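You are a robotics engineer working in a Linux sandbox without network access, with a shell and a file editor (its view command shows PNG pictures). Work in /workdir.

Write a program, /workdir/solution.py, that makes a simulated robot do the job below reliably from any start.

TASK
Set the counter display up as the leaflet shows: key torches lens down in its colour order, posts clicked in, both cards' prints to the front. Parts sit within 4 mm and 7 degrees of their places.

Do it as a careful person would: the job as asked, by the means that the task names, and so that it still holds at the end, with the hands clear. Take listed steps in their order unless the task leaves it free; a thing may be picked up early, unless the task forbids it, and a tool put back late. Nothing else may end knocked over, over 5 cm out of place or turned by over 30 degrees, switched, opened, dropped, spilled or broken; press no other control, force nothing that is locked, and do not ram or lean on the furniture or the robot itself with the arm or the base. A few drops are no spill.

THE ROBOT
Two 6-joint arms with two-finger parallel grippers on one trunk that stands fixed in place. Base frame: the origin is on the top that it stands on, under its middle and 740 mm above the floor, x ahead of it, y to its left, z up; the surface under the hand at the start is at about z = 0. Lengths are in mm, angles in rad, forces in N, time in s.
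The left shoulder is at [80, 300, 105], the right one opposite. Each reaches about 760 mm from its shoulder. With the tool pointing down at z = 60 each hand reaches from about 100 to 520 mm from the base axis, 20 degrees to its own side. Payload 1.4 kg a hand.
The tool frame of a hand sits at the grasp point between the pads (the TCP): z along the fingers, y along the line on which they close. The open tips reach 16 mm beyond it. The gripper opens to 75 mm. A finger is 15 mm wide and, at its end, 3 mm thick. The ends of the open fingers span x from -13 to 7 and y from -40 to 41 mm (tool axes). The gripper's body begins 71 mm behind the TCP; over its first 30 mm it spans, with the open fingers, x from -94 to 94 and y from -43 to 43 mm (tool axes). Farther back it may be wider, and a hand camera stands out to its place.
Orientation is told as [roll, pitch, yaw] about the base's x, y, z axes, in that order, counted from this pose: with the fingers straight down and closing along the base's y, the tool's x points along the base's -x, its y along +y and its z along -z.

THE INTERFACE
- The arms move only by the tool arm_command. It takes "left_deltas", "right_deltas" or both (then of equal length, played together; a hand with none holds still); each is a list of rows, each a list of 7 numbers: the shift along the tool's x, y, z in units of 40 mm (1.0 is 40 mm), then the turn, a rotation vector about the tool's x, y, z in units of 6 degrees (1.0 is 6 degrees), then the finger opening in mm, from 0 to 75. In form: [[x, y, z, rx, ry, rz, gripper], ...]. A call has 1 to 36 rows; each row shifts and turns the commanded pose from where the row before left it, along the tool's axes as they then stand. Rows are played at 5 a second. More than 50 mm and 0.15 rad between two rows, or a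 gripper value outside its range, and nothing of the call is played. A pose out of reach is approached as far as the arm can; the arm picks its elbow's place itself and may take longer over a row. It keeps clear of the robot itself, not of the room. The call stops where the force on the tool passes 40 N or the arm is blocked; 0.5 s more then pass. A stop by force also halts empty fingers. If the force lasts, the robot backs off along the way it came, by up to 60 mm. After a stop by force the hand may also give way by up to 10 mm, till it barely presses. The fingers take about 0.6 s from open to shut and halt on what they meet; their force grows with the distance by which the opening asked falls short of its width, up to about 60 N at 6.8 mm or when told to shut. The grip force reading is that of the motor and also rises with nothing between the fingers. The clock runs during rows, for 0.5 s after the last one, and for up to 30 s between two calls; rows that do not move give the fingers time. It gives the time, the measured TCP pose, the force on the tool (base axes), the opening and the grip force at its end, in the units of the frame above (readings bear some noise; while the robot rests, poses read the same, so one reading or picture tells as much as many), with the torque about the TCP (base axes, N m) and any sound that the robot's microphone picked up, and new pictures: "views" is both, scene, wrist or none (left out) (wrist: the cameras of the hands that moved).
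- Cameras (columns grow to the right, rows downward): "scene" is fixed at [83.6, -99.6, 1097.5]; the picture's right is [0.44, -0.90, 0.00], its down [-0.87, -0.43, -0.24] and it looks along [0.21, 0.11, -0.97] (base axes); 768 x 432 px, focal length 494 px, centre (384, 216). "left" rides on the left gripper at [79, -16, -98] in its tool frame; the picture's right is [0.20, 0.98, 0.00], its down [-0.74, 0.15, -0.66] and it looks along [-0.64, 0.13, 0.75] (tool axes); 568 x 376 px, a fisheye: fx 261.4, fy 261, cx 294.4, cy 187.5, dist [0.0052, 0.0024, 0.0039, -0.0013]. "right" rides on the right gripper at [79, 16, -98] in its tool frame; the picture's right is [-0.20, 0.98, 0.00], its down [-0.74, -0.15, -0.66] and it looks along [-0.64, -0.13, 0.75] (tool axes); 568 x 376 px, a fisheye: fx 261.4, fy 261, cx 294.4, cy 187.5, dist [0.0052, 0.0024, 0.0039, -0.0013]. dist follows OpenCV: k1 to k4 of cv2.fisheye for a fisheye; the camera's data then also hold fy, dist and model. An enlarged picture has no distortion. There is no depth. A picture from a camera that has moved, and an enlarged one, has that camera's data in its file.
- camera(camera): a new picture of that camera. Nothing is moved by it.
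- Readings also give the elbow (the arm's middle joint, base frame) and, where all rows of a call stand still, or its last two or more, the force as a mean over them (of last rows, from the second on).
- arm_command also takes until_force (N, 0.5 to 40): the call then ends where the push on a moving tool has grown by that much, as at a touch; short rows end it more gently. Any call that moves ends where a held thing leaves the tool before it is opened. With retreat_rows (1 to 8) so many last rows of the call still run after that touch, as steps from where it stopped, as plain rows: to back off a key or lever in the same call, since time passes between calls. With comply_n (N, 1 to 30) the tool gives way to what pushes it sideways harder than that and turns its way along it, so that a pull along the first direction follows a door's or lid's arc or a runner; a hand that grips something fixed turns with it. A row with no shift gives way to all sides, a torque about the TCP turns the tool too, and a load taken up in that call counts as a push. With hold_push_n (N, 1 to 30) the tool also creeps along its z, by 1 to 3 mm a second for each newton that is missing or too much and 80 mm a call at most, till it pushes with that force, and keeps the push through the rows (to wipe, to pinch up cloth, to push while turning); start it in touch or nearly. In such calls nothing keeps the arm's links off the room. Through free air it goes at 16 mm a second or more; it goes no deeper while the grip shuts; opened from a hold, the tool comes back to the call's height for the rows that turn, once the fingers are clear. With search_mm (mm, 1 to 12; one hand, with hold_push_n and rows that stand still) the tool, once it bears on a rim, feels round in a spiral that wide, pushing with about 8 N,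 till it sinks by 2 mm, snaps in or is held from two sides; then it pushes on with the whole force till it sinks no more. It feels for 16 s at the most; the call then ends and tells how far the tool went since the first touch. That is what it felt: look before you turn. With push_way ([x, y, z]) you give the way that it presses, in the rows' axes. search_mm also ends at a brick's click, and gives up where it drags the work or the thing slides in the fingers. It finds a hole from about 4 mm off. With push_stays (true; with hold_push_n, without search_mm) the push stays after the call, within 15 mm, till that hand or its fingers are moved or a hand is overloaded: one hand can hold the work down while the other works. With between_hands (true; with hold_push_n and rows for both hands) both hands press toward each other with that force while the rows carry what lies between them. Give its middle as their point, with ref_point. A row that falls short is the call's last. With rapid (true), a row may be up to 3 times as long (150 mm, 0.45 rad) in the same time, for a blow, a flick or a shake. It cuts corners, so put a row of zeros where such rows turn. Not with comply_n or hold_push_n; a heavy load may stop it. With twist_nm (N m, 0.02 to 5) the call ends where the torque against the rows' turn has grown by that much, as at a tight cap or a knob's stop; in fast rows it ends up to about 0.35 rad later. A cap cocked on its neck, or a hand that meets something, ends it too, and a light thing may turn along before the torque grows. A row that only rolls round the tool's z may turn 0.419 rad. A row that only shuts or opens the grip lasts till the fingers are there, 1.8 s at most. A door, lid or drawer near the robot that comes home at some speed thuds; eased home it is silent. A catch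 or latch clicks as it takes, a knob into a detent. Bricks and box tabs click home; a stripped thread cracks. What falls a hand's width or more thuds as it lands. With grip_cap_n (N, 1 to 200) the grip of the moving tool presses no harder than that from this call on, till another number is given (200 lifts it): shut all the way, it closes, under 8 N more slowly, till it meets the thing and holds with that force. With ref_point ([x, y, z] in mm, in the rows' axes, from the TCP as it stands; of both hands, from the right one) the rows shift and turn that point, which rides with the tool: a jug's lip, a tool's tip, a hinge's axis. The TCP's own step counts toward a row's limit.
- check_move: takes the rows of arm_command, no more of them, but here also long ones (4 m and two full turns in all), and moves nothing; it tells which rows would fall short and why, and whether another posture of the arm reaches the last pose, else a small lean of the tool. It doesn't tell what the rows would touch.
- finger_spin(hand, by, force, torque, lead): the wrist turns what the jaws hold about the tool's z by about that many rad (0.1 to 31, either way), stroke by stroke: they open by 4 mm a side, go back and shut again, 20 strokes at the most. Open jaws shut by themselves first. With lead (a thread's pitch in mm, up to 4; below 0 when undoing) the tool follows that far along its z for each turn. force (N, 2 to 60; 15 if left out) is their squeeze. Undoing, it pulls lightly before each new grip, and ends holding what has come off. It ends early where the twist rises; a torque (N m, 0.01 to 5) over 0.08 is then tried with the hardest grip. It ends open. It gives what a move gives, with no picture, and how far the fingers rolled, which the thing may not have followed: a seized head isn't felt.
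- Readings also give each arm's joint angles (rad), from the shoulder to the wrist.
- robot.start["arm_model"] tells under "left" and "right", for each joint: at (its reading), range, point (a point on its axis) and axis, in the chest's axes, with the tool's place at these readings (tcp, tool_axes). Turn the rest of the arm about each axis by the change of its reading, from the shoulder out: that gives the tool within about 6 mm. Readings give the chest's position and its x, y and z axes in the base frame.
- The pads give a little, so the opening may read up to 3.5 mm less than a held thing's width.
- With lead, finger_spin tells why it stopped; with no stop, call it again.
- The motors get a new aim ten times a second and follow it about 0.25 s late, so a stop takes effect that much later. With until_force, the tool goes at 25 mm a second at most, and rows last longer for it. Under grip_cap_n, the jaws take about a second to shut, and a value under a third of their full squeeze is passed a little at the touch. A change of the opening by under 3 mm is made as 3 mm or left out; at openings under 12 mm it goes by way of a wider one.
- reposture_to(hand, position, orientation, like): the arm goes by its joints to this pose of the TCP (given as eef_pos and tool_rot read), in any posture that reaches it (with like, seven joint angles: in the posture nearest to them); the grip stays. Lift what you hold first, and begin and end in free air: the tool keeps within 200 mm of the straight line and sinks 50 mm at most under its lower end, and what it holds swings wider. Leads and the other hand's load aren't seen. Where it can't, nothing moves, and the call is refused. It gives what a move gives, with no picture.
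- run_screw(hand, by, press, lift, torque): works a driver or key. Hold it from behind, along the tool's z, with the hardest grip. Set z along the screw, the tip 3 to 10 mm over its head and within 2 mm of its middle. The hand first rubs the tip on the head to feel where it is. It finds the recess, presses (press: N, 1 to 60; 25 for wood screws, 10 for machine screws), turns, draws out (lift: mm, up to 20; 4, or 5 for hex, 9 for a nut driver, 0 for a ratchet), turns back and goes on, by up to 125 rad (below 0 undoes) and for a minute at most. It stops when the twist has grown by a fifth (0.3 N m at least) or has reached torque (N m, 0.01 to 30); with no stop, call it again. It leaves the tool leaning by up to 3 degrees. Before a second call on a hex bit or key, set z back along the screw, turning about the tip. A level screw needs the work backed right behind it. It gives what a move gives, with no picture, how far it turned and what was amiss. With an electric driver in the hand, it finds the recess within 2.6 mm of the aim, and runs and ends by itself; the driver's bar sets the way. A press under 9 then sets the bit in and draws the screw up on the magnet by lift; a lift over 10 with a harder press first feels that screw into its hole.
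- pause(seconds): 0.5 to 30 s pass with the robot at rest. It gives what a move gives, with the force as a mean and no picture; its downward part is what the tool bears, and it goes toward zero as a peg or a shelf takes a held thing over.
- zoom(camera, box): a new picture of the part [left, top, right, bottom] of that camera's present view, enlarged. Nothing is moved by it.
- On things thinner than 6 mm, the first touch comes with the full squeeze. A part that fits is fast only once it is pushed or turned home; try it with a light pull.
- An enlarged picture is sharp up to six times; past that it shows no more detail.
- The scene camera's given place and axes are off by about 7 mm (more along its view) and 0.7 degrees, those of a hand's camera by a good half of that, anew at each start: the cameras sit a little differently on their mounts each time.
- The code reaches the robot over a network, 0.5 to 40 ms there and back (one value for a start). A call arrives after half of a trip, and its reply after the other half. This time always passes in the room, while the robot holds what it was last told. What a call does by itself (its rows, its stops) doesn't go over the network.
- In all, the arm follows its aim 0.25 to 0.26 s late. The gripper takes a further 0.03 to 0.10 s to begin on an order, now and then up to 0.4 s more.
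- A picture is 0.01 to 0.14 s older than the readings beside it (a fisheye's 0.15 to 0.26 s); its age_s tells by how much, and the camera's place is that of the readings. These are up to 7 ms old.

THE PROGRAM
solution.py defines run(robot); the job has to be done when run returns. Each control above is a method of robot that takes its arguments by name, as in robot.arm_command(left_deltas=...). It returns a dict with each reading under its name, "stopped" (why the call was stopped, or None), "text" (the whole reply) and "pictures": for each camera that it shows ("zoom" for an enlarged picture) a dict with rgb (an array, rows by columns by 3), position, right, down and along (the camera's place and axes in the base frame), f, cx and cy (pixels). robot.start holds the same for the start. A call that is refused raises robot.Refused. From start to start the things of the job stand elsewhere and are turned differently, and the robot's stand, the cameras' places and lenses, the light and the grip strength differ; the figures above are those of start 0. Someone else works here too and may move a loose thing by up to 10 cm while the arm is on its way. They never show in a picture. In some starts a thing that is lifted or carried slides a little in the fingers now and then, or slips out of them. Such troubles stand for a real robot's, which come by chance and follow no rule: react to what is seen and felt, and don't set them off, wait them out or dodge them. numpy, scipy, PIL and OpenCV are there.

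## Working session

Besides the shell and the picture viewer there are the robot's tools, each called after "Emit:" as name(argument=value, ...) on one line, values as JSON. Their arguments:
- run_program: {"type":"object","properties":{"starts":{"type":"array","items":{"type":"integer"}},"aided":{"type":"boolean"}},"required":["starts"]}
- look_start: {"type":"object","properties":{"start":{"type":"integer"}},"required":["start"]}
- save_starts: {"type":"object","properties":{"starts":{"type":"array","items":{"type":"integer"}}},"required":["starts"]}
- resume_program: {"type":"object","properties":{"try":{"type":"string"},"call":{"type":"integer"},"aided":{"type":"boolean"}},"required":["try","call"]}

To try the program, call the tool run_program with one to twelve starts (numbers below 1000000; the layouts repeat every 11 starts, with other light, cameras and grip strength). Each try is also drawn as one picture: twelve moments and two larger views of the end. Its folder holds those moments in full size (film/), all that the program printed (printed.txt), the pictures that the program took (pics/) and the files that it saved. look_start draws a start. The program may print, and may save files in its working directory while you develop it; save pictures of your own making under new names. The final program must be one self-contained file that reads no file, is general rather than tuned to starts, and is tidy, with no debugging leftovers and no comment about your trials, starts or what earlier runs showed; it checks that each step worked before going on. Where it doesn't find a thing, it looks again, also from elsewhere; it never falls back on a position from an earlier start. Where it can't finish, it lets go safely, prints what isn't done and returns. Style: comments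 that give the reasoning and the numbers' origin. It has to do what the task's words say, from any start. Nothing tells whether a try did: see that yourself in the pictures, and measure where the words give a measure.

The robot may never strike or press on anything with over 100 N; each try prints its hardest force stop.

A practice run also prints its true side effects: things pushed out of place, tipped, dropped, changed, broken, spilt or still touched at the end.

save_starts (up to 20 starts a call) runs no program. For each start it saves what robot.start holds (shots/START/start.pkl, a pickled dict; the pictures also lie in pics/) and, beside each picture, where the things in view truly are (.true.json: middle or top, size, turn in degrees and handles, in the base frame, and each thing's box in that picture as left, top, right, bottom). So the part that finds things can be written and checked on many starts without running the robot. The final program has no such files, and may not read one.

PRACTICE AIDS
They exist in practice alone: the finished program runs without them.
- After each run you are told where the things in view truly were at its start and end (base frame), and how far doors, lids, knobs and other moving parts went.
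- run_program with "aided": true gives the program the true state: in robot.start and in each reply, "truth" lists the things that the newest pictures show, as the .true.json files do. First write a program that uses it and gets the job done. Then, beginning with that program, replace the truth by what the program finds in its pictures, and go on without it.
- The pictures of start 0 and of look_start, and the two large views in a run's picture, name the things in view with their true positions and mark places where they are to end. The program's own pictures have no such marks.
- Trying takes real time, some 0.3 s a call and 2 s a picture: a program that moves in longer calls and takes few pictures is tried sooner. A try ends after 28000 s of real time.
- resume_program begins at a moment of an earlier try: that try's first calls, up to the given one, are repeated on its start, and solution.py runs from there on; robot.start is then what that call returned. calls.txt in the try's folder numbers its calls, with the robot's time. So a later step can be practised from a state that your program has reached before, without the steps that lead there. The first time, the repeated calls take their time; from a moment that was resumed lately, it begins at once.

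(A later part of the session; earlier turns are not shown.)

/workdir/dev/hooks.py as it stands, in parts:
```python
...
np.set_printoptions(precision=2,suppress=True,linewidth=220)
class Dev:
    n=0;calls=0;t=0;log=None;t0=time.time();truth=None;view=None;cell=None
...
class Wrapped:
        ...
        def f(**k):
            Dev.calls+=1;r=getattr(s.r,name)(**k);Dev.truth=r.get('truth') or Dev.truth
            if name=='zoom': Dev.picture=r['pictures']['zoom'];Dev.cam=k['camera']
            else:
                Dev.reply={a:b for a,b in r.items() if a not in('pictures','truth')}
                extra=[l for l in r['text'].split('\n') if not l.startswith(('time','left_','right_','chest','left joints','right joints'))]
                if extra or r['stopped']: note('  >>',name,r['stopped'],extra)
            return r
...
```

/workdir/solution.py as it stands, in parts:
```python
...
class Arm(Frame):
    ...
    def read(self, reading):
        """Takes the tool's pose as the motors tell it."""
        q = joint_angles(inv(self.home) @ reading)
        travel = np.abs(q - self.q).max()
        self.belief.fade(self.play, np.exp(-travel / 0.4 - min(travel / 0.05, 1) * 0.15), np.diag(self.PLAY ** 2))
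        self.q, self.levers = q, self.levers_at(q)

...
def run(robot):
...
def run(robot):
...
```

```bash
cd /workdir; grep -n "def traced" dev/hooks.py solution.py; wc -l dev/*.py src/*.py solution.py; ls runs | tail -8; ls dev/__pycache__ 2>/dev/null
```

```text
     5 dev/build.py
     7 dev/ed.py
    83 dev/ex.py
    23 dev/fake.py
    27 dev/h1.py
    89 dev/hooks.py
    19 dev/id1.py
    36 dev/id2.py
    19 dev/id3.py
    29 dev/id4.py
    21 dev/id5.py
    25 dev/id6.py
    18 dev/id7.py
    32 dev/id8.py
    20 dev/k0.py
    31 dev/kin.py
  2257 dev/lib.py
  2348 dev/libh.py
     9 dev/mk.py
    15 dev/montage.py
   149 dev/par.py
    16 dev/r2.py
    19 dev/rect.py
    26 dev/snap.py
    14 dev/tile.py
    27 dev/world.py
    25 dev/x_all.py
    17 dev/x_press.py
    29 dev/x_self.py
     7 dev/x_survey.py
   181 src/a_geom.py
   100 src/b_belief.py
   187 src/c_arm.py
   244 src/d_parts.py
   300 src/e_fit.py
   149 src/f_find.py
   217 src/g_hand.py
   223 src/h_cell.py
   156 src/i_plan.py
   291 src/j_skill.py
   189 src/k_job.py
  2377 solution.py
 10056 total
017_start0
018_start0
019_start0
020_start0
021_start0
022_start1
022_start2
022_start4
ex.cpython-313.pyc
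kin.cpython-313.pyc
par.cpython-313.pyc
```

```bash
cd /workdir; cat dev/mk.py; echo ------; cat dev/x_all.py; echo ------; cat dev/ed.py; echo -----; cat dev/build.py; ls runs/021* runs/022* | head -60
```

```text
"""python3 dev/mk.py STAGES [RESUME]: writes solution.py = sources + hooks + dev/x_all.py"""
import sys;sys.path.insert(0,'/workdir/dev')
from build import source
s=source();open('/workdir/dev/lib.py','w').write(s)
h=open('/workdir/dev/hooks.py').read()
open('/workdir/dev/libh.py','w').write(s+'\n\n'+h)
a=sys.argv[1:]
head='STAGES=list(%s)\nRESUME=%r\n'%(a[0] if a else 'range(16)','/workdir/runs/%s/state/%s.pkl'%(a[1],a[2]) if len(a)>1 else None)
open('/workdir/solution.py','w').write(s+'\n\n'+h+'\n\n'+head+open('/workdir/dev/x_all.py').read())
------
_run=run
_init=Job.__init__
def _job_init(s,r): _init(s,r);Dev.cell=s
Job.__init__=_job_init
traced(Job,['survey','read_leaflet','place_base','complete','draw_rack_near','return_rack','withdraw']);traced(Worker,['look_over','put_all_down']);traced(Cell,['lose'])
def dump():
    for t in Dev.cell.things: note(t.name,t.known,brief(t.pose),versus(t))
_pb=Job.place_base
def _place_base(s):
    note(s.order);dump();save();note('STATE',Dev.calls);_pb(s);save();note('STATE',Dev.calls)
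Job.place_base=_place_base
def run(robot):
    w=Wrapped(robot)
    try:
        if RESUME:
            c=restore(w,RESUME)
            if not any(t.seat and t.parent is not c.rack for t in c.things) and not any(h.held for h in c.hands.values()): c.place_base()
            for k in STAGES: c.fill(*c.places[k])
            if STAGES[-1]==15: c.complete(c.places);c.return_rack();c.withdraw();print(c.undone(c.places))
        else: _run(w)
    except Exception: note(traceback.format_exc());print('exception')
    finally:
        dump();save('end')
        c=Dev.cell
        print('real %.0f s;'%(time.time()-Dev.t0),'misses',' '.join('%.1f/%.0f'%(s.miss(p)[0],s.miss(p)[1]/DEG) for s,ps in c.places for p in ps if p.seat is s))
------
def sub(f,a,b,n=1):
    f=f if f.startswith('/') else '/workdir/'+f
    s=open(f).read();assert a in s,(f,a);open(f,'w').write(s.replace(a,b,n))
def span(f,a,b,new):
    """replace from the start of a up to the start of b (None: the end)"""
    f=f if f.startswith('/') else '/workdir/'+f
    s=open(f).read();i=s.index(a);j=len(s) if b is None else s.index(b,i);open(f,'w').write(s[:i]+new+s[j:])
-----
import glob,sys
def source(skip=()):
    return '\n\n'.join(open(f).read() for f in sorted(glob.glob('/workdir/src/*.py')) if f.split('/')[-1][0] not in skip)
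if __name__=='__main__':
    open(sys.argv[1] if len(sys.argv)>1 else '/workdir/dev/lib.py','w').write(source())
runs/021_start0:
calls.txt
film
film.png
log.txt
look
pics
printed.txt
snap
solution.py

runs/022_start1:
film
film.png
pics
printed.txt
solution.py

runs/022_start2:
film
film.png
pics
printed.txt
solution.py

runs/022_start4:
film
film.png
pics
printed.txt
solution.py
```

```bash
cd /workdir; cat dev/hooks.py; echo -------; python3 - <<'E'
s=open('runs/021_start0/solution.py').read()
i=s.index('class Dev');j=s.index('STAGES=')
print(s[i-300:j])
E
```

```text
"""dev-only instrumentation, appended to the sources in practice runs"""
import builtins,pickle,time,sys,os,traceback
import warnings;warnings.filterwarnings('ignore',message='Gimbal')
np.set_printoptions(precision=2,suppress=True,linewidth=220)
class Dev:
    n=0;calls=0;t=0;log=None;t0=time.time();truth=None;view=None;cell=None
def note(*a):
    if Dev.log is None: Dev.log=open('log.txt','w')
    Dev.log.write('[%d c%d %.0fs] '%(Dev.n,Dev.calls,time.time()-Dev.t0)+' '.join(str(v) for v in a)+'\n');Dev.log.flush()
def brief(T): return '(%.0f %.0f %.0f | %s)'%(*T[:3,3],' '.join('%.0f'%v for v in Rotation.from_matrix(T[:3,:3]).as_euler('xyz',degrees=True)))
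class Wrapped:
    def __init__(s,robot): s.r=robot;s.start=robot.start;s.Refused=robot.Refused;Dev.truth=robot.start.get('truth');RESUME or pickle.dump(robot.start,open('start.pkl','wb'))
    def __getattr__(s,name):
        def f(**k):
            Dev.calls+=1;r=getattr(s.r,name)(**k);Dev.truth=r.get('truth') or Dev.truth
            if name=='zoom': Dev.picture=r['pictures']['zoom'];Dev.cam=k['camera']
            else:
                Dev.reply={a:b for a,b in r.items() if a not in('pictures','truth')}
                extra=[l for l in r['text'].split('\n') if not l.startswith(('time','left_','right_','chest','left joints','right joints'))]
                if extra or r['stopped']: note('  >>',name,r['stopped'],extra)
            return r
        return f
def overlay(view,marks,x=None):
    b=view.camera.belief;x0=b.x
    if x is not None: b.x=x
    im=getattr(view,'im',None)
    if im is None: im=np.clip(view.rgb[:,:,::-1]*1.15,0,255).astype(np.uint8)
    for m in marks:
        for p,o in zip(m.projection()[0],m.agreement()): cv2.circle(im,tuple(np.round(p*16).astype(int).clip(-99999,99999)),14,(0,255,0) if o else (0,0,255),-1,cv2.LINE_AA,4)
    b.x=x0;view.im=im;return im
_vi=View.__init__
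def _view_init(s,*a):
    _vi(s,*a);Dev.n+=1;s.n=Dev.n;Dev.view=s
View.__init__=_view_init
def snapshot(name=None):
    c=Dev.cell;os.makedirs('snap',exist_ok=True)
    d=dict(x=c.belief.x,P=c.belief.P.astype(np.float64),picture={k:v for k,v in Dev.picture.items() if k!='rgb'},png=cv2.imencode('.png',Dev.picture['rgb'])[1],cam=Dev.cam,truth=Dev.truth,
      things=[(t.name,t.found,t.home,t.slack,None if t.parent is None else (t.parent.side if isinstance(t.parent,Arm) else c.things.index(t.parent))) for t in c.things],
      hands={k:(h.q,h.levers,h.opening,h.camera.home,h.aim,None if h.held is None else c.things.index(h.held)) for k,h in c.hands.items()},scene=c.scene_camera.home,wall=c.side_wall,far_left=c.far_left,tints=c.tints)
    pickle.dump(d,open('snap/%s.pkl'%(name or '%03d'%Dev.n),'wb'))
_cv=Cell.view
def _cell_view(s,*a,**k):
    v=_cv(s,*a,**k);Dev.cell=s;snapshot();return v
Cell.view=_cell_view
_seek=Fit.seek
def _fit_seek(s,*a,**k):
    r=_seek(s,*a,**k)
    if not getattr(Dev,'quiet',False):
        os.makedirs('look',exist_ok=True);im=overlay(s.view,s.marks,s.x);cv2.imwrite('look/%03d.jpg'%s.view.n,im)
        b=s.belief;before=[inv(s.view.camera.pose)@t.pose for t in s.things];x0=b.x;b.x=s.x;after=[inv(s.view.camera.pose)@t.pose for t in s.things];b.x=x0
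        note('  fit',Dev.cam,getattr(s.things[0],'name','finger')+'+'*(len(s.things)-1),'match %.2f surprise %.0f n %d'%(s.match,s.surprise,sum(map(len,s.marks))),'moved',' '.join('%.1f/%.1f'%(apart(p,q)[0],apart(p,q)[1]/DEG) for p,q in zip(before[:1],after)))
    return r
Fit.seek=_fit_seek
_rec=recognise
def recognise(view,group,spot):
    Dev.quiet=True
    try: r=_rec(view,group,spot)
    finally: Dev.quiet=False
    f=Fit(view,group,view.camera.belief.P);f.refine(f.start,(.8,));os.makedirs('look',exist_ok=True);cv2.imwrite('look/%03d.jpg'%view.n,overlay(view,f.marks,f.x))
    note('  rec',Dev.cam,group[0].name,spot.round(),r,'match %.2f colour %.2f'%(f.match,colour_match(f)) if r else '',brief(group[0].pose) if r else '');return r
TRUE={'base':'display base','post':'display post','cap':'post cap'}
def versus(t):
    n='key torch' if 'torch' in t.name else TRUE.get(t.name,t.name);c=[x for x in Dev.truth or [] if x['name']==n]
    if not c: return ''
    x=min(c,key=lambda x:norm(x['centre']-t.centre));y=np.arctan2(t.pose[1,0],t.pose[0,0])/DEG
    return 'vs truth %s'%(t.centre-x['centre']).round(1)+('' if 'torch' in n else ' yaw %.1f tilt %s'%((y-x['yaw']+180)%360-180,x['tilt']))

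def _named():
    G=globals();N={}
    for k,v in G.items():
        if isinstance(v,type) and v.__module__==Belief.__module__: N['class',k]=v
    for v in list(G.values())+list(TORCHES.values()):
        if isinstance(v,Kind): N['kind',v.name]=v;N['shape',v.name]=v.shape
    return N
def save(name=None):
    c=Dev.cell;os.makedirs('state',exist_ok=True);ids={id(v):k for k,v in _named().items()};ids[id(c.robot)]=('robot',)
    class P(pickle.Pickler):
        def persistent_id(s,o): return ids.get(id(o))
    with open('state/%s.pkl'%(name or Dev.calls),'wb') as f: P(f).dump((c,Dev.n,Dev.calls,Dev.truth))
def restore(robot,path):
    N=_named();N['robot',]=robot
    class U(pickle.Unpickler):
        def persistent_load(s,k): return N[tuple(k)]
    c,Dev.n,Dev.calls,Dev.truth=U(open(path,'rb')).load();Dev.cell=c;return c

_pr=Hand.press
def _press(s,posture,point,force):
    r=_pr(s,posture,point,force);note('    press',force,'F',Dev.reply[s.side+'_contact_force'],'moved',(s.pose[:3,3]-s.frames_at(posture)[6][:3,3]).round(1),'open',s.opening);return r
Hand.press=_press
-------
 raise Trouble("the rack is not back in its place")


"""dev-only instrumentation, appended to the sources in practice runs"""
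import builtins,pickle,time,sys,os,traceback
import warnings;warnings.filterwarnings('ignore',message='Gimbal')
np.set_printoptions(precision=2,suppress=True,linewidth=220)
class Dev:
    n=0;calls=0;t=0;log=None;t0=time.time();truth=None;view=None;cell=None
def note(*a):
    if Dev.log is None: Dev.log=open('log.txt','w')
    Dev.log.write('[%d c%d %.0fs] '%(Dev.n,Dev.calls,time.time()-Dev.t0)+' '.join(str(v) for v in a)+'\n');Dev.log.flush()
def brief(T): return '(%.0f %.0f %.0f | %s)'%(*T[:3,3],' '.join('%.0f'%v for v in Rotation.from_matrix(T[:3,:3]).as_euler('xyz',degrees=True)))
class Wrapped:
    def __init__(s,robot): s.r=robot;s.start=robot.start;s.Refused=robot.Refused;Dev.truth=robot.start.get('truth');RESUME or pickle.dump(robot.start,open('start.pkl','wb'))
    def __getattr__(s,name):
        def f(**k):
            Dev.calls+=1;r=getattr(s.r,name)(**k);Dev.truth=r.get('truth') or Dev.truth
            if name=='zoom': Dev.picture=r['pictures']['zoom'];Dev.cam=k['camera']
            else:
                Dev.reply={a:b for a,b in r.items() if a not in('pictures','truth')}
                extra=[l for l in r['text'].split('\n') if not l.startswith(('time','left_','right_','chest','left joints','right joints'))]
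                if extra or r['stopped']: note('  >>',name,r['stopped'],extra)
            return r
        return f
def overlay(view,marks,x=None):
    b=view.camera.belief;x0=b.x
    if x is not None: b.x=x
    im=getattr(view,'im',None)
    if im is None: im=np.clip(view.rgb[:,:,::-1]*1.15,0,255).astype(np.uint8)
    for m in marks:
        for p,o in zip(m.projection()[0],m.agreement()): cv2.circle(im,tuple(np.round(p*16).astype(int).clip(-99999,99999)),14,(0,255,0) if o else (0,0,255),-1,cv2.LINE_AA,4)
    b.x=x0;view.im=im;return im
_vi=View.__init__
def _view_init(s,*a):
    _vi(s,*a);Dev.n+=1;s.n=Dev.n;Dev.view=s
View.__init__=_view_init
def snapshot(name=None):
    c=Dev.cell;os.makedirs('snap',exist_ok=True)
    d=dict(x=c.belief.x,P=c.belief.P.astype(np.float64),picture={k:v for k,v in Dev.picture.items() if k!='rgb'},png=cv2.imencode('.png',Dev.picture['rgb'])[1],cam=Dev.cam,truth=Dev.truth,
      things=[(t.name,t.found,t.home,t.slack,None if t.parent is None else (t.parent.side if isinstance(t.parent,Arm) else c.things.index(t.parent))) for t in c.things],
      hands={k:(h.q,h.levers,h.opening,h.camera.home,h.aim,None if h.held is None else c.things.index(h.held)) for k,h in c.hands.items()},scene=c.scene_camera.home,wall=c.side_wall,far_left=c.far_left,tints=c.tints)
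    pickle.dump(d,open('snap/%s.pkl'%(name or '%03d'%Dev.n),'wb'))
_cv=Cell.view
def _cell_view(s,*a,**k):
    v=_cv(s,*a,**k);Dev.cell=s;snapshot();return v
Cell.view=_cell_view
_seek=Fit.seek
def _fit_seek(s,*a,**k):
    r=_seek(s,*a,**k)
    if not getattr(Dev,'quiet',False):
        os.makedirs('look',exist_ok=True);im=overlay(s.view,s.marks,s.x);cv2.imwrite('look/%03d.jpg'%s.view.n,im)
        b=s.belief;before=[inv(s.view.camera.pose)@t.pose for t in s.things];x0=b.x;b.x=s.x;after=[inv(s.view.camera.pose)@t.pose for t in s.things];b.x=x0
        note('  fit',Dev.cam,getattr(s.things[0],'name','finger')+'+'*(len(s.things)-1),'match %.2f surprise %.0f n %d'%(s.match,s.surprise,sum(map(len,s.marks))),'moved',' '.join('%.1f/%.1f'%(apart(p,q)[0],apart(p,q)[1]/DEG) for p,q in zip(before[:1],after)))
    return r
Fit.seek=_fit_seek
_rec=recognise
def recognise(view,group,spot):
    Dev.quiet=True
    try: r=_rec(view,group,spot)
    finally: Dev.quiet=False
    f=Fit(view,group,view.camera.belief.P);f.refine(f.start,(.8,));os.makedirs('look',exist_ok=True);cv2.imwrite('look/%03d.jpg'%view.n,overlay(view,f.marks,f.x))
    note('  rec',Dev.cam,group[0].name,spot.round(),r,'match %.2f colour %.2f'%(f.match,colour_match(view,group)) if r else '',brief(group[0].pose) if r else '');return r
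TRUE={'base':'display base','post':'display post','cap':'post cap'}
def versus(t):
    n='key torch' if 'torch' in t.name else TRUE.get(t.name,t.name);c=[x for x in Dev.truth or [] if x['name']==n]
    if not c: return ''
    x=min(c,key=lambda x:norm(x['centre']-t.centre));y=np.arctan2(t.pose[1,0],t.pose[0,0])/DEG
    return 'vs truth %s'%(t.centre-x['centre']).round(1)+('' if 'torch' in n else ' yaw %.1f tilt %s'%((y-x['yaw']+180)%360-180,x['tilt']))

def _named():
    G=globals();N={}
    for k,v in G.items():
        if isinstance(v,type) and v.__module__==Belief.__module__: N['class',k]=v
    for v in list(G.values())+list(TORCHES.values()):
        if isinstance(v,Kind): N['kind',v.name]=v;N['shape',v.name]=v.shape
    return N
def save(name=None):
    c=Dev.cell;os.makedirs('state',exist_ok=True);ids={id(v):k for k,v in _named().items()};ids[id(c.robot)]=('robot',)
    class P(pickle.Pickler):
        def persistent_id(s,o): return ids.get(id(o))
    with open('state/%s.pkl'%(name or Dev.calls),'wb') as f: P(f).dump((c,Dev.n,Dev.calls,Dev.truth))
def restore(robot,path):
    N=_named();N['robot',]=robot
    class U(pickle.Unpickler):
        def persistent_load(s,k): return N[tuple(k)]
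    c,Dev.n,Dev.calls,Dev.truth=U(open(path,'rb')).load();Dev.cell=c;return c

_pr=Hand.press
def _press(s,posture,point,force):
    r=_pr(s,posture,point,force);note('    press',force,'F',Dev.reply[s.side+'_contact_force'],'moved',(s.pose[:3,3]-s.frames_at(posture)[6][:3,3]).round(1),'open',s.opening);return r
Hand.press=_press
```

```bash
cd /workdir; grep -l "def traced" runs/*/solution.py dev/*.py | tail; f=$(grep -l "def traced" runs/*/solution.py | tail -1); python3 - $f <<'E'
import sys
s=open(sys.argv[1]).read()
i=s.index('class Dev')
i=s.index('def restore',i)
print(s[i:])
E
```

```text
runs/013_start0/solution.py
runs/014_start0/solution.py
runs/015_start0/solution.py
runs/016_start0/solution.py
runs/017_start0/solution.py
runs/018_start0/solution.py
runs/019_start0/solution.py
runs/020_start0/solution.py
runs/021_start0/solution.py
def restore(robot,path):
    N=_named();N['robot',]=robot
    class U(pickle.Unpickler):
        def persistent_load(s,k): return N[tuple(k)]
    c,Dev.n,Dev.calls,Dev.truth=U(open(path,'rb')).load();Dev.cell=c;return c

_pr=Hand.press
def _press(s,posture,point,force):
    r=_pr(s,posture,point,force);note('    press',force,'F',Dev.reply[s.side+'_contact_force'],'moved',(s.pose[:3,3]-s.frames_at(posture)[6][:3,3]).round(1),'open',s.opening);return r
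Hand.press=_press


STAGES=list(range(10,16))
RESUME='/workdir/runs/017_start0/state/540.pkl'
def traced(cls,names):
    for name in names:
        def wrap(f,name=name):
            def g(s,*a,**k):
                def show(v): return v.side if isinstance(v,Arm) else v.name if isinstance(v,Thing) else ''
                note('>',name,*filter(None,map(show,(s,)+a)))
                try: r=f(s,*a,**k)
                except Trouble as e: note('<',name,'TROUBLE',e);raise
                if name in('lower',): note('<',name,r)
                return r
            return g
        setattr(cls,name,wrap(getattr(cls,name)))
traced(Worker,['take','grip','set_in','hand_over','lay_down','move','clear_away','lower','let_go','second_eye','press_home']);traced(Hand,['park'])
_ns=Plan.next_step
def _next(s,seat,*a,**k):
    r=_ns(s,seat,*a,**k);note('PLAN',s.thing.name,r[0].side,r[1],'cost %.1f'%s.cost,'at',brief(s.thing.pose),brief(r[2][0]) if r[1]=='take' else '');return r
Plan.next_step=_next
_gl=Hand.glide
def _glide(s,pose,*a,**k):
    r=_gl(s,pose,*a,**k);d=to_vector(inv(pose)@s.pose);note('    glide',s.side,brief(pose),'miss',(s.pose[:3,3]-pose[:3,3]).round(1),'%.1f'%(norm(d[3:])/DEG),'F',r[s.side+'_contact_force'],'open',s.opening);return r
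Hand.glide=_glide
_br=Worker.bring
def _bring(s,thing,seat):
    _br(s,thing,seat);d,a=seat.miss(thing);note('DONE',thing.name,'miss %.1f %.1f'%(d,a/DEG),versus(thing))
Worker.bring=_bring
for _n in('take','set_in','hand_over','lay_down'):
    def _w(f):
        def g(s,*a,**k):
            r=f(s,*a,**k);save();note('STATE',Dev.calls);return r
        return g
    setattr(Worker,_n,_w(getattr(Worker,_n)))
def run(robot):
    w=Wrapped(robot)
    try:
        if RESUME:
            c=restore(w,RESUME);c.snapped=False
            for (s,_),(n,_) in zip(c.places,c.seats()): s.__dict__.update(n.__dict__)
        else:
            c=Job(w);Dev.cell=c
            c.survey();c.read_leaflet();note(c.order)
            for t in c.things: note(t.name,t.known,brief(t.pose),versus(t))
            save();note('STATE',Dev.calls)
        if not any(t.seat and t.parent is not c.rack for t in c.things) and not any(h.held for h in c.hands.values()): c.place_base();save();note('STATE',Dev.calls)
        for k in STAGES: c.fill(*c.places[k])
        if STAGES[-1]==15: c.return_rack()
    except Exception: note(traceback.format_exc());print('exception')
    finally:
        for t in Dev.cell.things: note(t.name,t.known,brief(t.pose),versus(t))
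        save('end')
_ph=Worker.press_home
def press_home(self,hand):
    if hand.held.kind is POST: return _ph(self,hand)
    posture, point = hand.q.copy(), hand.held.centre
    hand.jaws(0, 60)
    for force in (4,8,12,16,20,24,32):
        if not self.snapped: hand.press(posture, point, force)
    hand.press(posture, point, 2)
Worker.press_home=press_home
_b2=Worker.bring
def _bring2(s,thing,seat):
    if thing.kind is CAP:
        seat.miss=lambda t:(0,0)
    _b2(s,thing,seat)
    note('REL',brief(inv(seat.parent.pose)@thing.pose),(inv(seat.parent.pose)@thing.pose)[:3,3]);seat.__dict__.pop('miss',0)
Worker.bring=_bring2
def save(*a): pass
```

```bash
cd /workdir; python3 - <<'E'
s=open('runs/021_start0/solution.py').read()
i=s.index('def traced');j=s.index('def run(robot):',i)
with open('dev/hooks.py','a') as f: f.write('\n'+s[i:j])
E
python3 dev/mk.py; python3 -c "import runpy;runpy.run_path('solution.py');print('ok')"; cat src/a_geom.py src/b_belief.py src/c_arm.py
```

```text
ok
import itertools

import cv2
import numpy as np
from scipy import ndimage
from scipy.linalg import block_diag
from scipy.sparse.csgraph import dijkstra
from scipy.spatial import ConvexHull
from scipy.spatial.transform import Rotation

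# ----------------------------------------------------------------------------
# Poses (4 x 4 matrices; mm and rad) and solids
# ----------------------------------------------------------------------------
DEG = np.pi / 180
X, Y, Z = np.eye(3)
inv = np.linalg.inv
norm = np.linalg.norm


class Trouble(Exception):
    """A step did not work out; the message tells what was seen or felt."""


class NoWay(Trouble):
    """No free and reachable motion was found; nothing has moved."""


def shift(x=0.0, y=0.0, z=0.0):
    T = np.eye(4)
    T[:3, 3] = x, y, z
    return T


def turn(x=0.0, y=0.0, z=0.0):
    """Rotation by the vector (x, y, z)."""
    T = np.eye(4)
    T[:3, :3] = cv2.Rodrigues(np.array([x, y, z], float))[0]
    return T


def spin(axis, angle):
    """Rotations about axis 0, 1 or 2, for an array of angles."""
    T = np.zeros(np.shape(angle) + (4, 4))
    i, j = (axis + 1) % 3, (axis + 2) % 3
    T[..., axis, axis] = T[..., 3, 3] = 1
    T[..., i, i] = T[..., j, j] = np.cos(angle)
    T[..., j, i] = np.sin(angle)
    T[..., i, j] = -T[..., j, i]
    return T


def moved(T, by):
    """The poses T, shifted in the room's axes."""
    T = T + np.zeros(np.shape(by)[:-1] + (1, 1))
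    T[..., :3, 3] += by
    return T


def on_table(x, y, yaw):
    return moved(spin(2, yaw), np.stack([x, y, 0 * x], -1))


def yaw_of(T):
    return np.arctan2(T[..., 1, 0], T[..., 0, 0])


def from_vector(d):
    T = turn(*d[3:])
    T[:3, 3] = d[:3]
    return T


def to_vector(T):
    return np.r_[T[:3, 3], Rotation.from_matrix(T[:3, :3]).as_rotvec()]


def from_axes(y, z, at):
    """The poses with these y and z axes and origins."""
    y, z, at = np.broadcast_arrays(y, z, at)
    T = np.zeros(y.shape[:-1] + (4, 4))
    T[..., :3, :] = np.stack([np.cross(y, z), y, z, at], -1)
    T[..., 3, 3] = 1
    return T


def between(A, B, t):
    """The pose a part t of the way from A to B, on a straight line."""
    return A @ from_vector(t * to_vector(inv(A) @ B))


def apart(A, B):
    """Distance and angle between two poses."""
    d = to_vector(inv(A) @ B)
    return norm(d[:3]), norm(d[3:])


def apply(T, points):
    points = np.asarray(points, float)
    return points @ np.swapaxes(T[..., :3, :3], -1, -2) + (T[..., :3, 3] if points.ndim == 1 else T[..., None, :3, 3])


def unit(v):
    return v / np.maximum(norm(v, axis=-1, keepdims=True), 1e-12)


def twist_map(T):
    """Takes a small step in a frame's own axes to a twist in the room's."""
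    R, (x, y, z) = T[:3, :3], T[:3, 3]
    M = np.zeros((6, 6))
    M[:3, :3] = M[3:, 3:] = R
    M[:3, 3:] = np.array([[0, -z, y], [z, 0, -x], [-y, x, 0]]) @ R
    return M


def box(xs, ys, zs):
    return np.array(list(itertools.product(xs, ys, zs)), float)


class Piece:
    """A convex solid of one colour: its planes, and its edges with their two faces."""

    def __init__(self, corners, colour):
        self.corners, self.colour = np.array(corners, float), colour
        hull = ConvexHull(self.corners)
        eq = hull.equations
        self.planes = eq[np.unique(eq.round(4) + 0.0, axis=0, return_index=True)[1]]
        a, k = np.nonzero((hull.neighbors > np.arange(len(eq))[:, None])
                          & ((eq[:, None, :3] * eq[hull.neighbors, :3]).sum(2) < 0.99999))
        self.edges = np.c_[hull.simplices[a, (k + 1) % 3], hull.simplices[a, (k + 2) % 3]]
        self.faces = np.stack([eq[a], eq[hull.neighbors[a, k]]], 1)


class Shape:
    """What a camera sees of a thing: a union of convex pieces. A smooth one shows only its outline."""

    def __init__(self, pieces, smooth=False):
        self.pieces, self.smooth = pieces, smooth
        self.corners = np.vstack([p.corners for p in pieces])
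        self.first = np.cumsum([0] + [len(p.corners) for p in pieces])[:-1]
        self.edges = np.vstack([p.edges + k for p, k in zip(pieces, self.first)])
        self.faces = np.vstack([p.faces for p in pieces])
        self.box = box(*zip(self.corners.min(0), self.corners.max(0)))
        self.centre = self.box.mean(0)


def block(xs, ys, zs, radius=0.0):
    """What a hand may bump into: a box with rounded upright edges, as (pose, half sizes and radius)."""
    spans = np.array([xs, ys, zs], float)
    return shift(*spans.mean(1)), np.r_[np.abs(spans[:, 1] - spans[:, 0]) / 2, radius]


def placed(T, blocks):
    return [(T @ pose, size) for pose, size in blocks]


class Obstacles:
    """Distances from balls to a set of blocks and to the table."""

    def __init__(self, blocks, floor=0.0):
        self.to_block = inv(np.array([b[0] for b in blocks])).astype(np.float32)
        self.size = np.array([b[1] for b in blocks], np.float32)
        self.floor = floor

    def distances(self, points, which=slice(None)):
        T, size = self.to_block[which], self.size[which].T[:, :, None]
        local = np.abs(T[:, :3, :3] @ points.T.astype(np.float32) + T[:, :3, 3:])
        x, y = local[:, 0] - size[0] + size[3], local[:, 1] - size[1] + size[3]
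        side = np.hypot(np.maximum(x, 0), np.maximum(y, 0)) + np.minimum(np.maximum(x, y), 0) - size[3]
        end = local[:, 2] - size[2]
        return np.hypot(np.maximum(side, 0), np.maximum(end, 0)) + np.minimum(np.maximum(side, end), 0)

    def clearance(self, centres, radii, far=40.0):
        """For each set of balls (sets x balls x 3): the least gap, up to far."""
        gap = np.minimum((centres[..., 2] - radii).min(1) - self.floor, far)
        middle = centres.mean(1)
        extent = (norm(centres - middle[:, None], axis=2) + radii).max(1)
        near = self.distances(middle) - extent < far
        for k in np.flatnonzero(near.any(1)):
            d = self.distances(centres[near[k]].reshape(-1, 3), slice(k, k + 1)).reshape(-1, centres.shape[1])
            gap[near[k]] = np.minimum(gap[near[k]], (d - radii).min(1))
        return gap
# ----------------------------------------------------------------------------
# What is believed: one Kalman filter over all poses and calibrations
# ----------------------------------------------------------------------------
class Belief:
    """The errors of all poses, with their joint covariance.

    The hands lie some degrees from where they are read, and the parts' lead-ins are under 2 mm wide. In one
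    filter every look at a part also calibrates the arm that looks, and a held part and its seat that show in
    the same picture are known to each other much better than either is known in the room."""

    def __init__(self):
        self.x, self.P = np.zeros(0), np.zeros((0, 0))

    def add(self, sigma):
        first = len(self.x)
        self.x = np.r_[self.x, np.zeros(len(sigma))]
        self.P = block_diag(self.P, np.diag(np.square(sigma)))
        return slice(first, len(self.x))

    def fade(self, part, keep, covariance):
        """Keeps a share of what is known of some errors; the rest is drawn anew with that covariance."""
        self.x[part] *= keep
        self.P[part] *= keep
        self.P[:, part] *= keep
        self.P[part, part] += (1 - keep ** 2) * covariance


def spread(xy, z, lean, yaw):
    """Standard deviations of a pose, from mm and degrees."""
    return np.array([xy, xy, z, lean * DEG, lean * DEG, yaw * DEG])


# How far a thing may have gone unseen: on the table, in a seat, and in the fingers (the tool's axes).
NUDGED = spread(4, 0.02, 0.02, 4)
LIFTED = spread(0.7, 3, 1.5, 1)
SPUN = spread(0.7, 3, 1.5, 8)  # a round foot in a cup
SLID = np.array([3, 0.5, 3, 1.5 * DEG, 5 * DEG, 1.5 * DEG])


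class Frame:
    """An uncertain pose that may ride on a parent's."""

    def __init__(self, belief, home, sigma, parent=None):
        self.belief, self.home, self.parent = belief, home, parent
        self.part, self.found = belief.add(sigma), True

    @property
    def local(self):
        return self.home @ from_vector(self.belief.x[self.part])

    @property
    def pose(self):
        return self.local if self.parent is None else self.parent.pose @ self.local

    def twists(self):
        """How the pose moves with each of the belief's errors (6 x errors, in the room's axes)."""
        A = np.zeros((6, len(self.belief.x))) if self.parent is None else self.parent.twists()
        A[:, self.part] = twist_map(self.pose)
        return A

    def rides_on(self, other):
        return self is other or (self.parent is not None and self.parent.rides_on(other))

    @property
    def known(self):
        return self.found and (self.parent is None or self.parent.known)


class Thing(Frame):
    """A loose part of some kind. Its slack is how far it may have gone unseen from where it is believed."""

    def __init__(self, belief, kind):
        super().__init__(belief, np.eye(4), np.ones(6))
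        self.kind, self.shape, self.name = kind, kind.shape, kind.name
        self.found, self.slack, self.seat = False, np.eye(6), None

    @property
    def centre(self):
        return apply(self.pose, self.shape.centre)

    def covariance(self, sigma, about=None):
        """Deviations along and about a frame (else the room's axes at the thing's middle), as a covariance."""
        B = twist_map(inv(self.pose) @ (shift(*self.centre) if about is None else about)) * sigma
        return B @ B.T

    def put(self, pose, sigma, slack, parent=None, about=None):
        """Forgets where the thing was; from now on it is at this pose, on the table or on a parent."""
        self.parent, self.home = parent, pose if parent is None else inv(parent.pose) @ pose
        self.found, self.seat = True, None
        self.belief.fade(self.part, 0.0, np.zeros((6, 6)))
        self.belief.P[self.part, self.part] = self.covariance(sigma, about)
        self.slack = self.covariance(slack, about)

    @property
    def stack(self):
        """The thing and all that it stands on, the lowest first."""
        return (self.parent.stack if isinstance(self.parent, Thing) else []) + [self]

    def blocks(self):
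        return placed(self.pose, self.kind.blocks)
# ----------------------------------------------------------------------------
# The arm and the hand as a model
# ----------------------------------------------------------------------------
# From robot.start["arm_model"]: each joint's offset from the one before, its axis and its zero.
JOINTS = [((0, 0, 0), 2, 0), ((20, 0, 105), 1, 0), ((0, 0, 264), 1, -np.pi / 2),
          ((245, 0, 60), 1, -np.pi / 2), ((0, 0, -74), 0, 0), ((0, 0, 0), 2, 0)]
POINTING_DOWN = np.diag([-1.0, 1, -1, 1])
FLANGE = shift(-44, 0, -166.3) @ POINTING_DOWN
# The joints' ranges, narrowed where the arm would swing behind the robot, fold up or stretch out straight.
LOWEST = np.array([-1.9, -1.2, 0.65, -1.535, -1.535, -2.059])
HIGHEST = np.array([1.9, 2.059, 2.95, 1.535, 1.535, 2.059])

# A finger, measured in the hand cameras' pictures. At each z of the tool: its back and front x, and its inner
# and outer face, counted from half the opening.
FINGER = np.array([[15.7, -4.8, 6.6, 0.0, 2.5], [-11.5, -27.5, 7.0, 0.4, 7.0], [-35.0, -47.6, 7.2, 1.8, 16.2],
                   [-52.2, -72.6, 7.0, 3.6, 24.6], [-60.7, -82.0, 7.0, 3.7, 24.7]])
TIP = FINGER[0, 0]
FINGER_BACK = np.array([-0.34, 0, -0.94])  # along the wedge's middle
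PALM = ((-94, 5), (-45, 45), (-100, -62))
HAND_ENDS = np.array([(x, s * y, z, r) for s in (1, -1) for x, y, z, r in (
    (0, 38, TIP, 0), (85, 8, -105, 29), (-94, 45, -62, 0), (5, 45, -62, 0), (-76, 27, -83, 20))])
# Balls (x, y, z, radius) round the links, in the frames of joints 2 to 4; sizes from the scene pictures.
LINK_BALLS = {1: [(0, 0, z, 45) for z in (60, 110, 160, 210)] + [(0, 0, 264, 55)],
              2: [(45, 0, 45, 50)] + [(x, 0, 60, 40) for x in (100, 150, 200)],
              3: [(0, 0, 0, 48), (40, 0, -35, 38), (45, 0, -74, 38), (0, 0, -74, 38)]}


def joint_frames(q):
    """The frames of the six joints and of the tool over the arm's foot, for an array of postures."""
    frames, T = [], np.eye(4)
    for i, (offset, axis, zero) in enumerate(JOINTS):
        T = T @ shift(*offset) @ spin(axis, q[..., i] + zero)
        frames.append(T)
    return frames + [T @ FLANGE]


def joint_angles(T):
    """The postures, elbow up, that put the tool at the poses T over the arm's foot; NaN out of reach."""
    wrist = T @ inv(FLANGE)
    x, y, z = np.moveaxis(wrist[..., :3, 3], -1, 0)
    q1 = np.arctan2(y, x)
    M = spin(2, -q1) @ wrist
    pitch = np.arctan2(M[..., 0, 2], M[..., 2, 2])
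    r, h = np.hypot(x, y) + 74 * np.sin(pitch) - 20, z + 74 * np.cos(pitch) - 105
    upper, fore, d = 264, np.hypot(245, 60), np.hypot(r, h)
    with np.errstate(invalid="ignore"):
        q2 = np.arctan2(r, h) - np.arccos((upper ** 2 + d ** 2 - fore ** 2) / (2 * upper * d))
        q3 = np.pi - np.arccos((upper ** 2 + fore ** 2 - d ** 2) / (2 * upper * fore)) + np.arctan2(60, 245)
    return np.stack([q1, q2, q3, pitch - q2 - q3 + np.pi, np.arcsin(np.clip(-M[..., 1, 2], -1, 1)),
                     np.arctan2(M[..., 1, 0], M[..., 1, 1])], -1)


def leeway(q):
    """How far each posture is from a joint's end or from folding the hand into the arm (rad); negative beyond."""
    postures = np.reshape(q, (-1, 6))
    spare = np.nan_to_num(np.minimum(postures - LOWEST, HIGHEST - postures).min(1), nan=-1.0)
    near = spare > -0.05
    frames = joint_frames(postures[near])
    # By check_move, the robot keeps its hand this far from the axes of its first link and of its upper arm.
    for T, length, radius in ((frames[0], 100, 82), (frames[1], 264, 54)):
        p = apply(inv(T) @ frames[6], HAND_ENDS[:, :3])
        p[..., 2] -= p[..., 2].clip(0, length)
        spare[near] = np.minimum(spare[near], (norm(p, axis=2) - HAND_ENDS[:, 3] - radius).min(1) / 200)
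    return spare.reshape(np.shape(q)[:-1])


def finger_points(levels, pitch):
    """Points on both faces of the finger that lies toward +y, with the jaws shut."""
    points = []
    for z in levels:
        back, front, inner, outer = (np.interp(-z, -FINGER[:, 0], FINGER[:, k]) for k in range(1, 5))
        points.append(box(np.linspace(back, front, 2 + int((front - back) / pitch)), (inner, outer), [z]))
    return np.vstack(points)


class Arm(Frame):
    """The true pose of a hand's tool, as it follows from the joints' readings and the belief."""

    FINE = finger_points((TIP, 12, 8, 3, -3, -11.5, -20, -28, -35, -44, -52.2, -60.7), 8)
    COARSE = finger_points((TIP, 2, -11.5, -35, -52.2), 30)
    # Found by watching one part from many postures: the gears' play, and how the joints yield per metre of
    # level lever to the hand's weight. Whatever else the model lacks also goes into the play.
    PLAY = np.array([0.1, 0.05, 0.06, 0.15, 0.2, 0.4]) * DEG
    SAG = np.array([0, 0.011, 0.014, 0.075, 0.11, 0])

    def __init__(self, belief, side, foot):
        super().__init__(belief, foot, spread(8, 3, 0.8, 0.3))
        self.side = side
        self.zeros = belief.add(np.array([1, 1, 1, 3, 3, 3]) * DEG)
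        self.sag = belief.add(0.6 * self.SAG + 1e-4)
        self.play = belief.add(self.PLAY)
        self.q, self.levers, self.opening = np.zeros(6), np.zeros(6), 75.0
        self.camera = self.held = None
        self.cached = (None, None)

    def read(self, reading):
        """Takes the tool's pose as the motors tell it."""
        q = joint_angles(inv(self.home) @ reading)
        travel = np.abs(q - self.q).max()
        self.belief.fade(self.play, np.exp(-travel / 0.4 - min(travel / 0.05, 1) * 0.15), np.diag(self.PLAY ** 2))
        self.q, self.levers = q, self.levers_at(q)

    @staticmethod
    def levers_at(q):
        frames = joint_frames(q)
        weight = apply(frames[6], (-44, 0, -100))
        return np.stack([np.cross(T[..., :3, joint[1]], T[..., :3, 3] - weight)[..., 2]
                         for T, joint in zip(frames, JOINTS)], -1) / 1000

    def errors(self, levers):
        x = self.belief.x
        return x[self.zeros] + x[self.play] + (self.SAG + x[self.sag]) * levers

    def frames_at(self, q):
        foot = self.local
        return [foot @ T for T in joint_frames(q + self.errors(self.levers_at(q)))]

    def frames(self):
        q = self.q + self.errors(self.levers)
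        key = q.tobytes() + self.belief.x[self.part].tobytes()
        if key != self.cached[0]:
            self.cached = (key, self.local @ np.array(joint_frames(q)))
        return self.cached[1]

    @property
    def pose(self):
        return self.frames()[6]

    def twists(self):
        A = np.zeros((6, len(self.belief.x)))
        A[:, self.part] = twist_map(self.local)
        joints = np.array([twist_map(T)[:, 3 + joint[1]] for T, joint in zip(self.frames(), JOINTS)]).T
        A[:, self.zeros] = A[:, self.play] = joints
        A[:, self.sag] = joints * self.levers
        return A

    def posture(self, poses):
        """The readings at which the tool truly has these poses."""
        q = joint_angles(inv(self.local) @ poses)
        return q - self.errors(self.levers_at(q))

    def reading(self, q):
        return self.home @ joint_frames(q)[6]

    def hand_balls(self, opening, fine=False, load=()):
        """Centres (in the tool's frame, for each opening) and radii of balls round the hand and its load."""
        finger, eye = self.FINE if fine else self.COARSE, apply(self.camera.local, (0, 0, -10))
        balls = [(*p, 0) for p in np.vstack([finger, finger * [1, -1, 1]])]
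        balls += [(*p, 3) for p in box((-94, -60, -28, 5), (-45, 0, 45), [-62])]
        balls += [(*p, 23) for p in box((-76, -44, -13), (-27, 0, 27), [-83])] + [(-44, 0, -125, 39), (*eye, 24)]
        balls += [(*(eye * t + np.array([-15, 0, -120]) * (1 - t)), 16) for t in (0.25, 0.5, 0.75)]
        balls = np.array(balls + [(*p, 0) for p in load], float)
        sides = np.r_[np.repeat([0.5, -0.5], len(finger)), np.zeros(len(balls) - 2 * len(finger))]
        return balls[:, :3] + np.multiply.outer(opening, sides)[..., None] * Y, balls[:, 3]

    def hand_clearance(self, tools, obstacles, opening, fine=False):
        centres, radii = self.hand_balls(opening, fine)
        return obstacles.clearance(apply(tools, centres), radii)

    def clearance(self, q, obstacles, opening, fine=False, load=()):
        """The least gap to the obstacles for each posture; load holds points of a held thing."""
        frames = self.frames_at(q)
        centres, radii = self.hand_balls(opening, fine, load)
        links = np.concatenate([apply(frames[k], np.array(balls)[:, :3]) for k, balls in LINK_BALLS.items()], 1)
        return np.minimum(obstacles.clearance(apply(frames[6], centres), radii),
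                          obstacles.clearance(links, np.array([ball[3] for balls in LINK_BALLS.values() for ball in balls])))

    def hand_blocks(self, opening):
        """The hand as an obstacle, in the tool's frame. A finger's wedge is a stack of thin blocks."""
        blocks = [block(*PALM), block((-78, -10), (-34, 34), (-166, -100), 34)]
        levels = (TIP, 9, 2, -5, -12, -20, -28, -36, -48, -62)
        for end, root in zip(levels, levels[1:]):
            points = finger_points((end, root), 100) + [0, opening / 2, 0]
            xs, ys, zs = np.array([points.min(0), points.max(0)]).T
            blocks += [block(xs, side * ys, zs) for side in (1, -1)]
        eye = self.camera.local
        return blocks + placed(eye, [block((-14, 14), (-14, 14), (-26, 3))]) + [
            block((-15, eye[0, 3]), sorted((eye[1, 3] * 1.5, -eye[1, 3] / 2)), (-128, -102))]

    def blocks(self, q=None, opening=None):
        """The whole arm as an obstacle."""
        frames = self.frames() if q is None else self.frames_at(q)
        blocks = placed(frames[6], self.hand_blocks(self.opening if opening is None else opening))
        for k, balls in LINK_BALLS.items():
            blocks += placed(frames[k], [block((x - r, x + r), (y - r, y + r), (z - 0.8 * r, z + 0.8 * r), r)
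                                         for x, y, z, r in balls])
        return blocks
```

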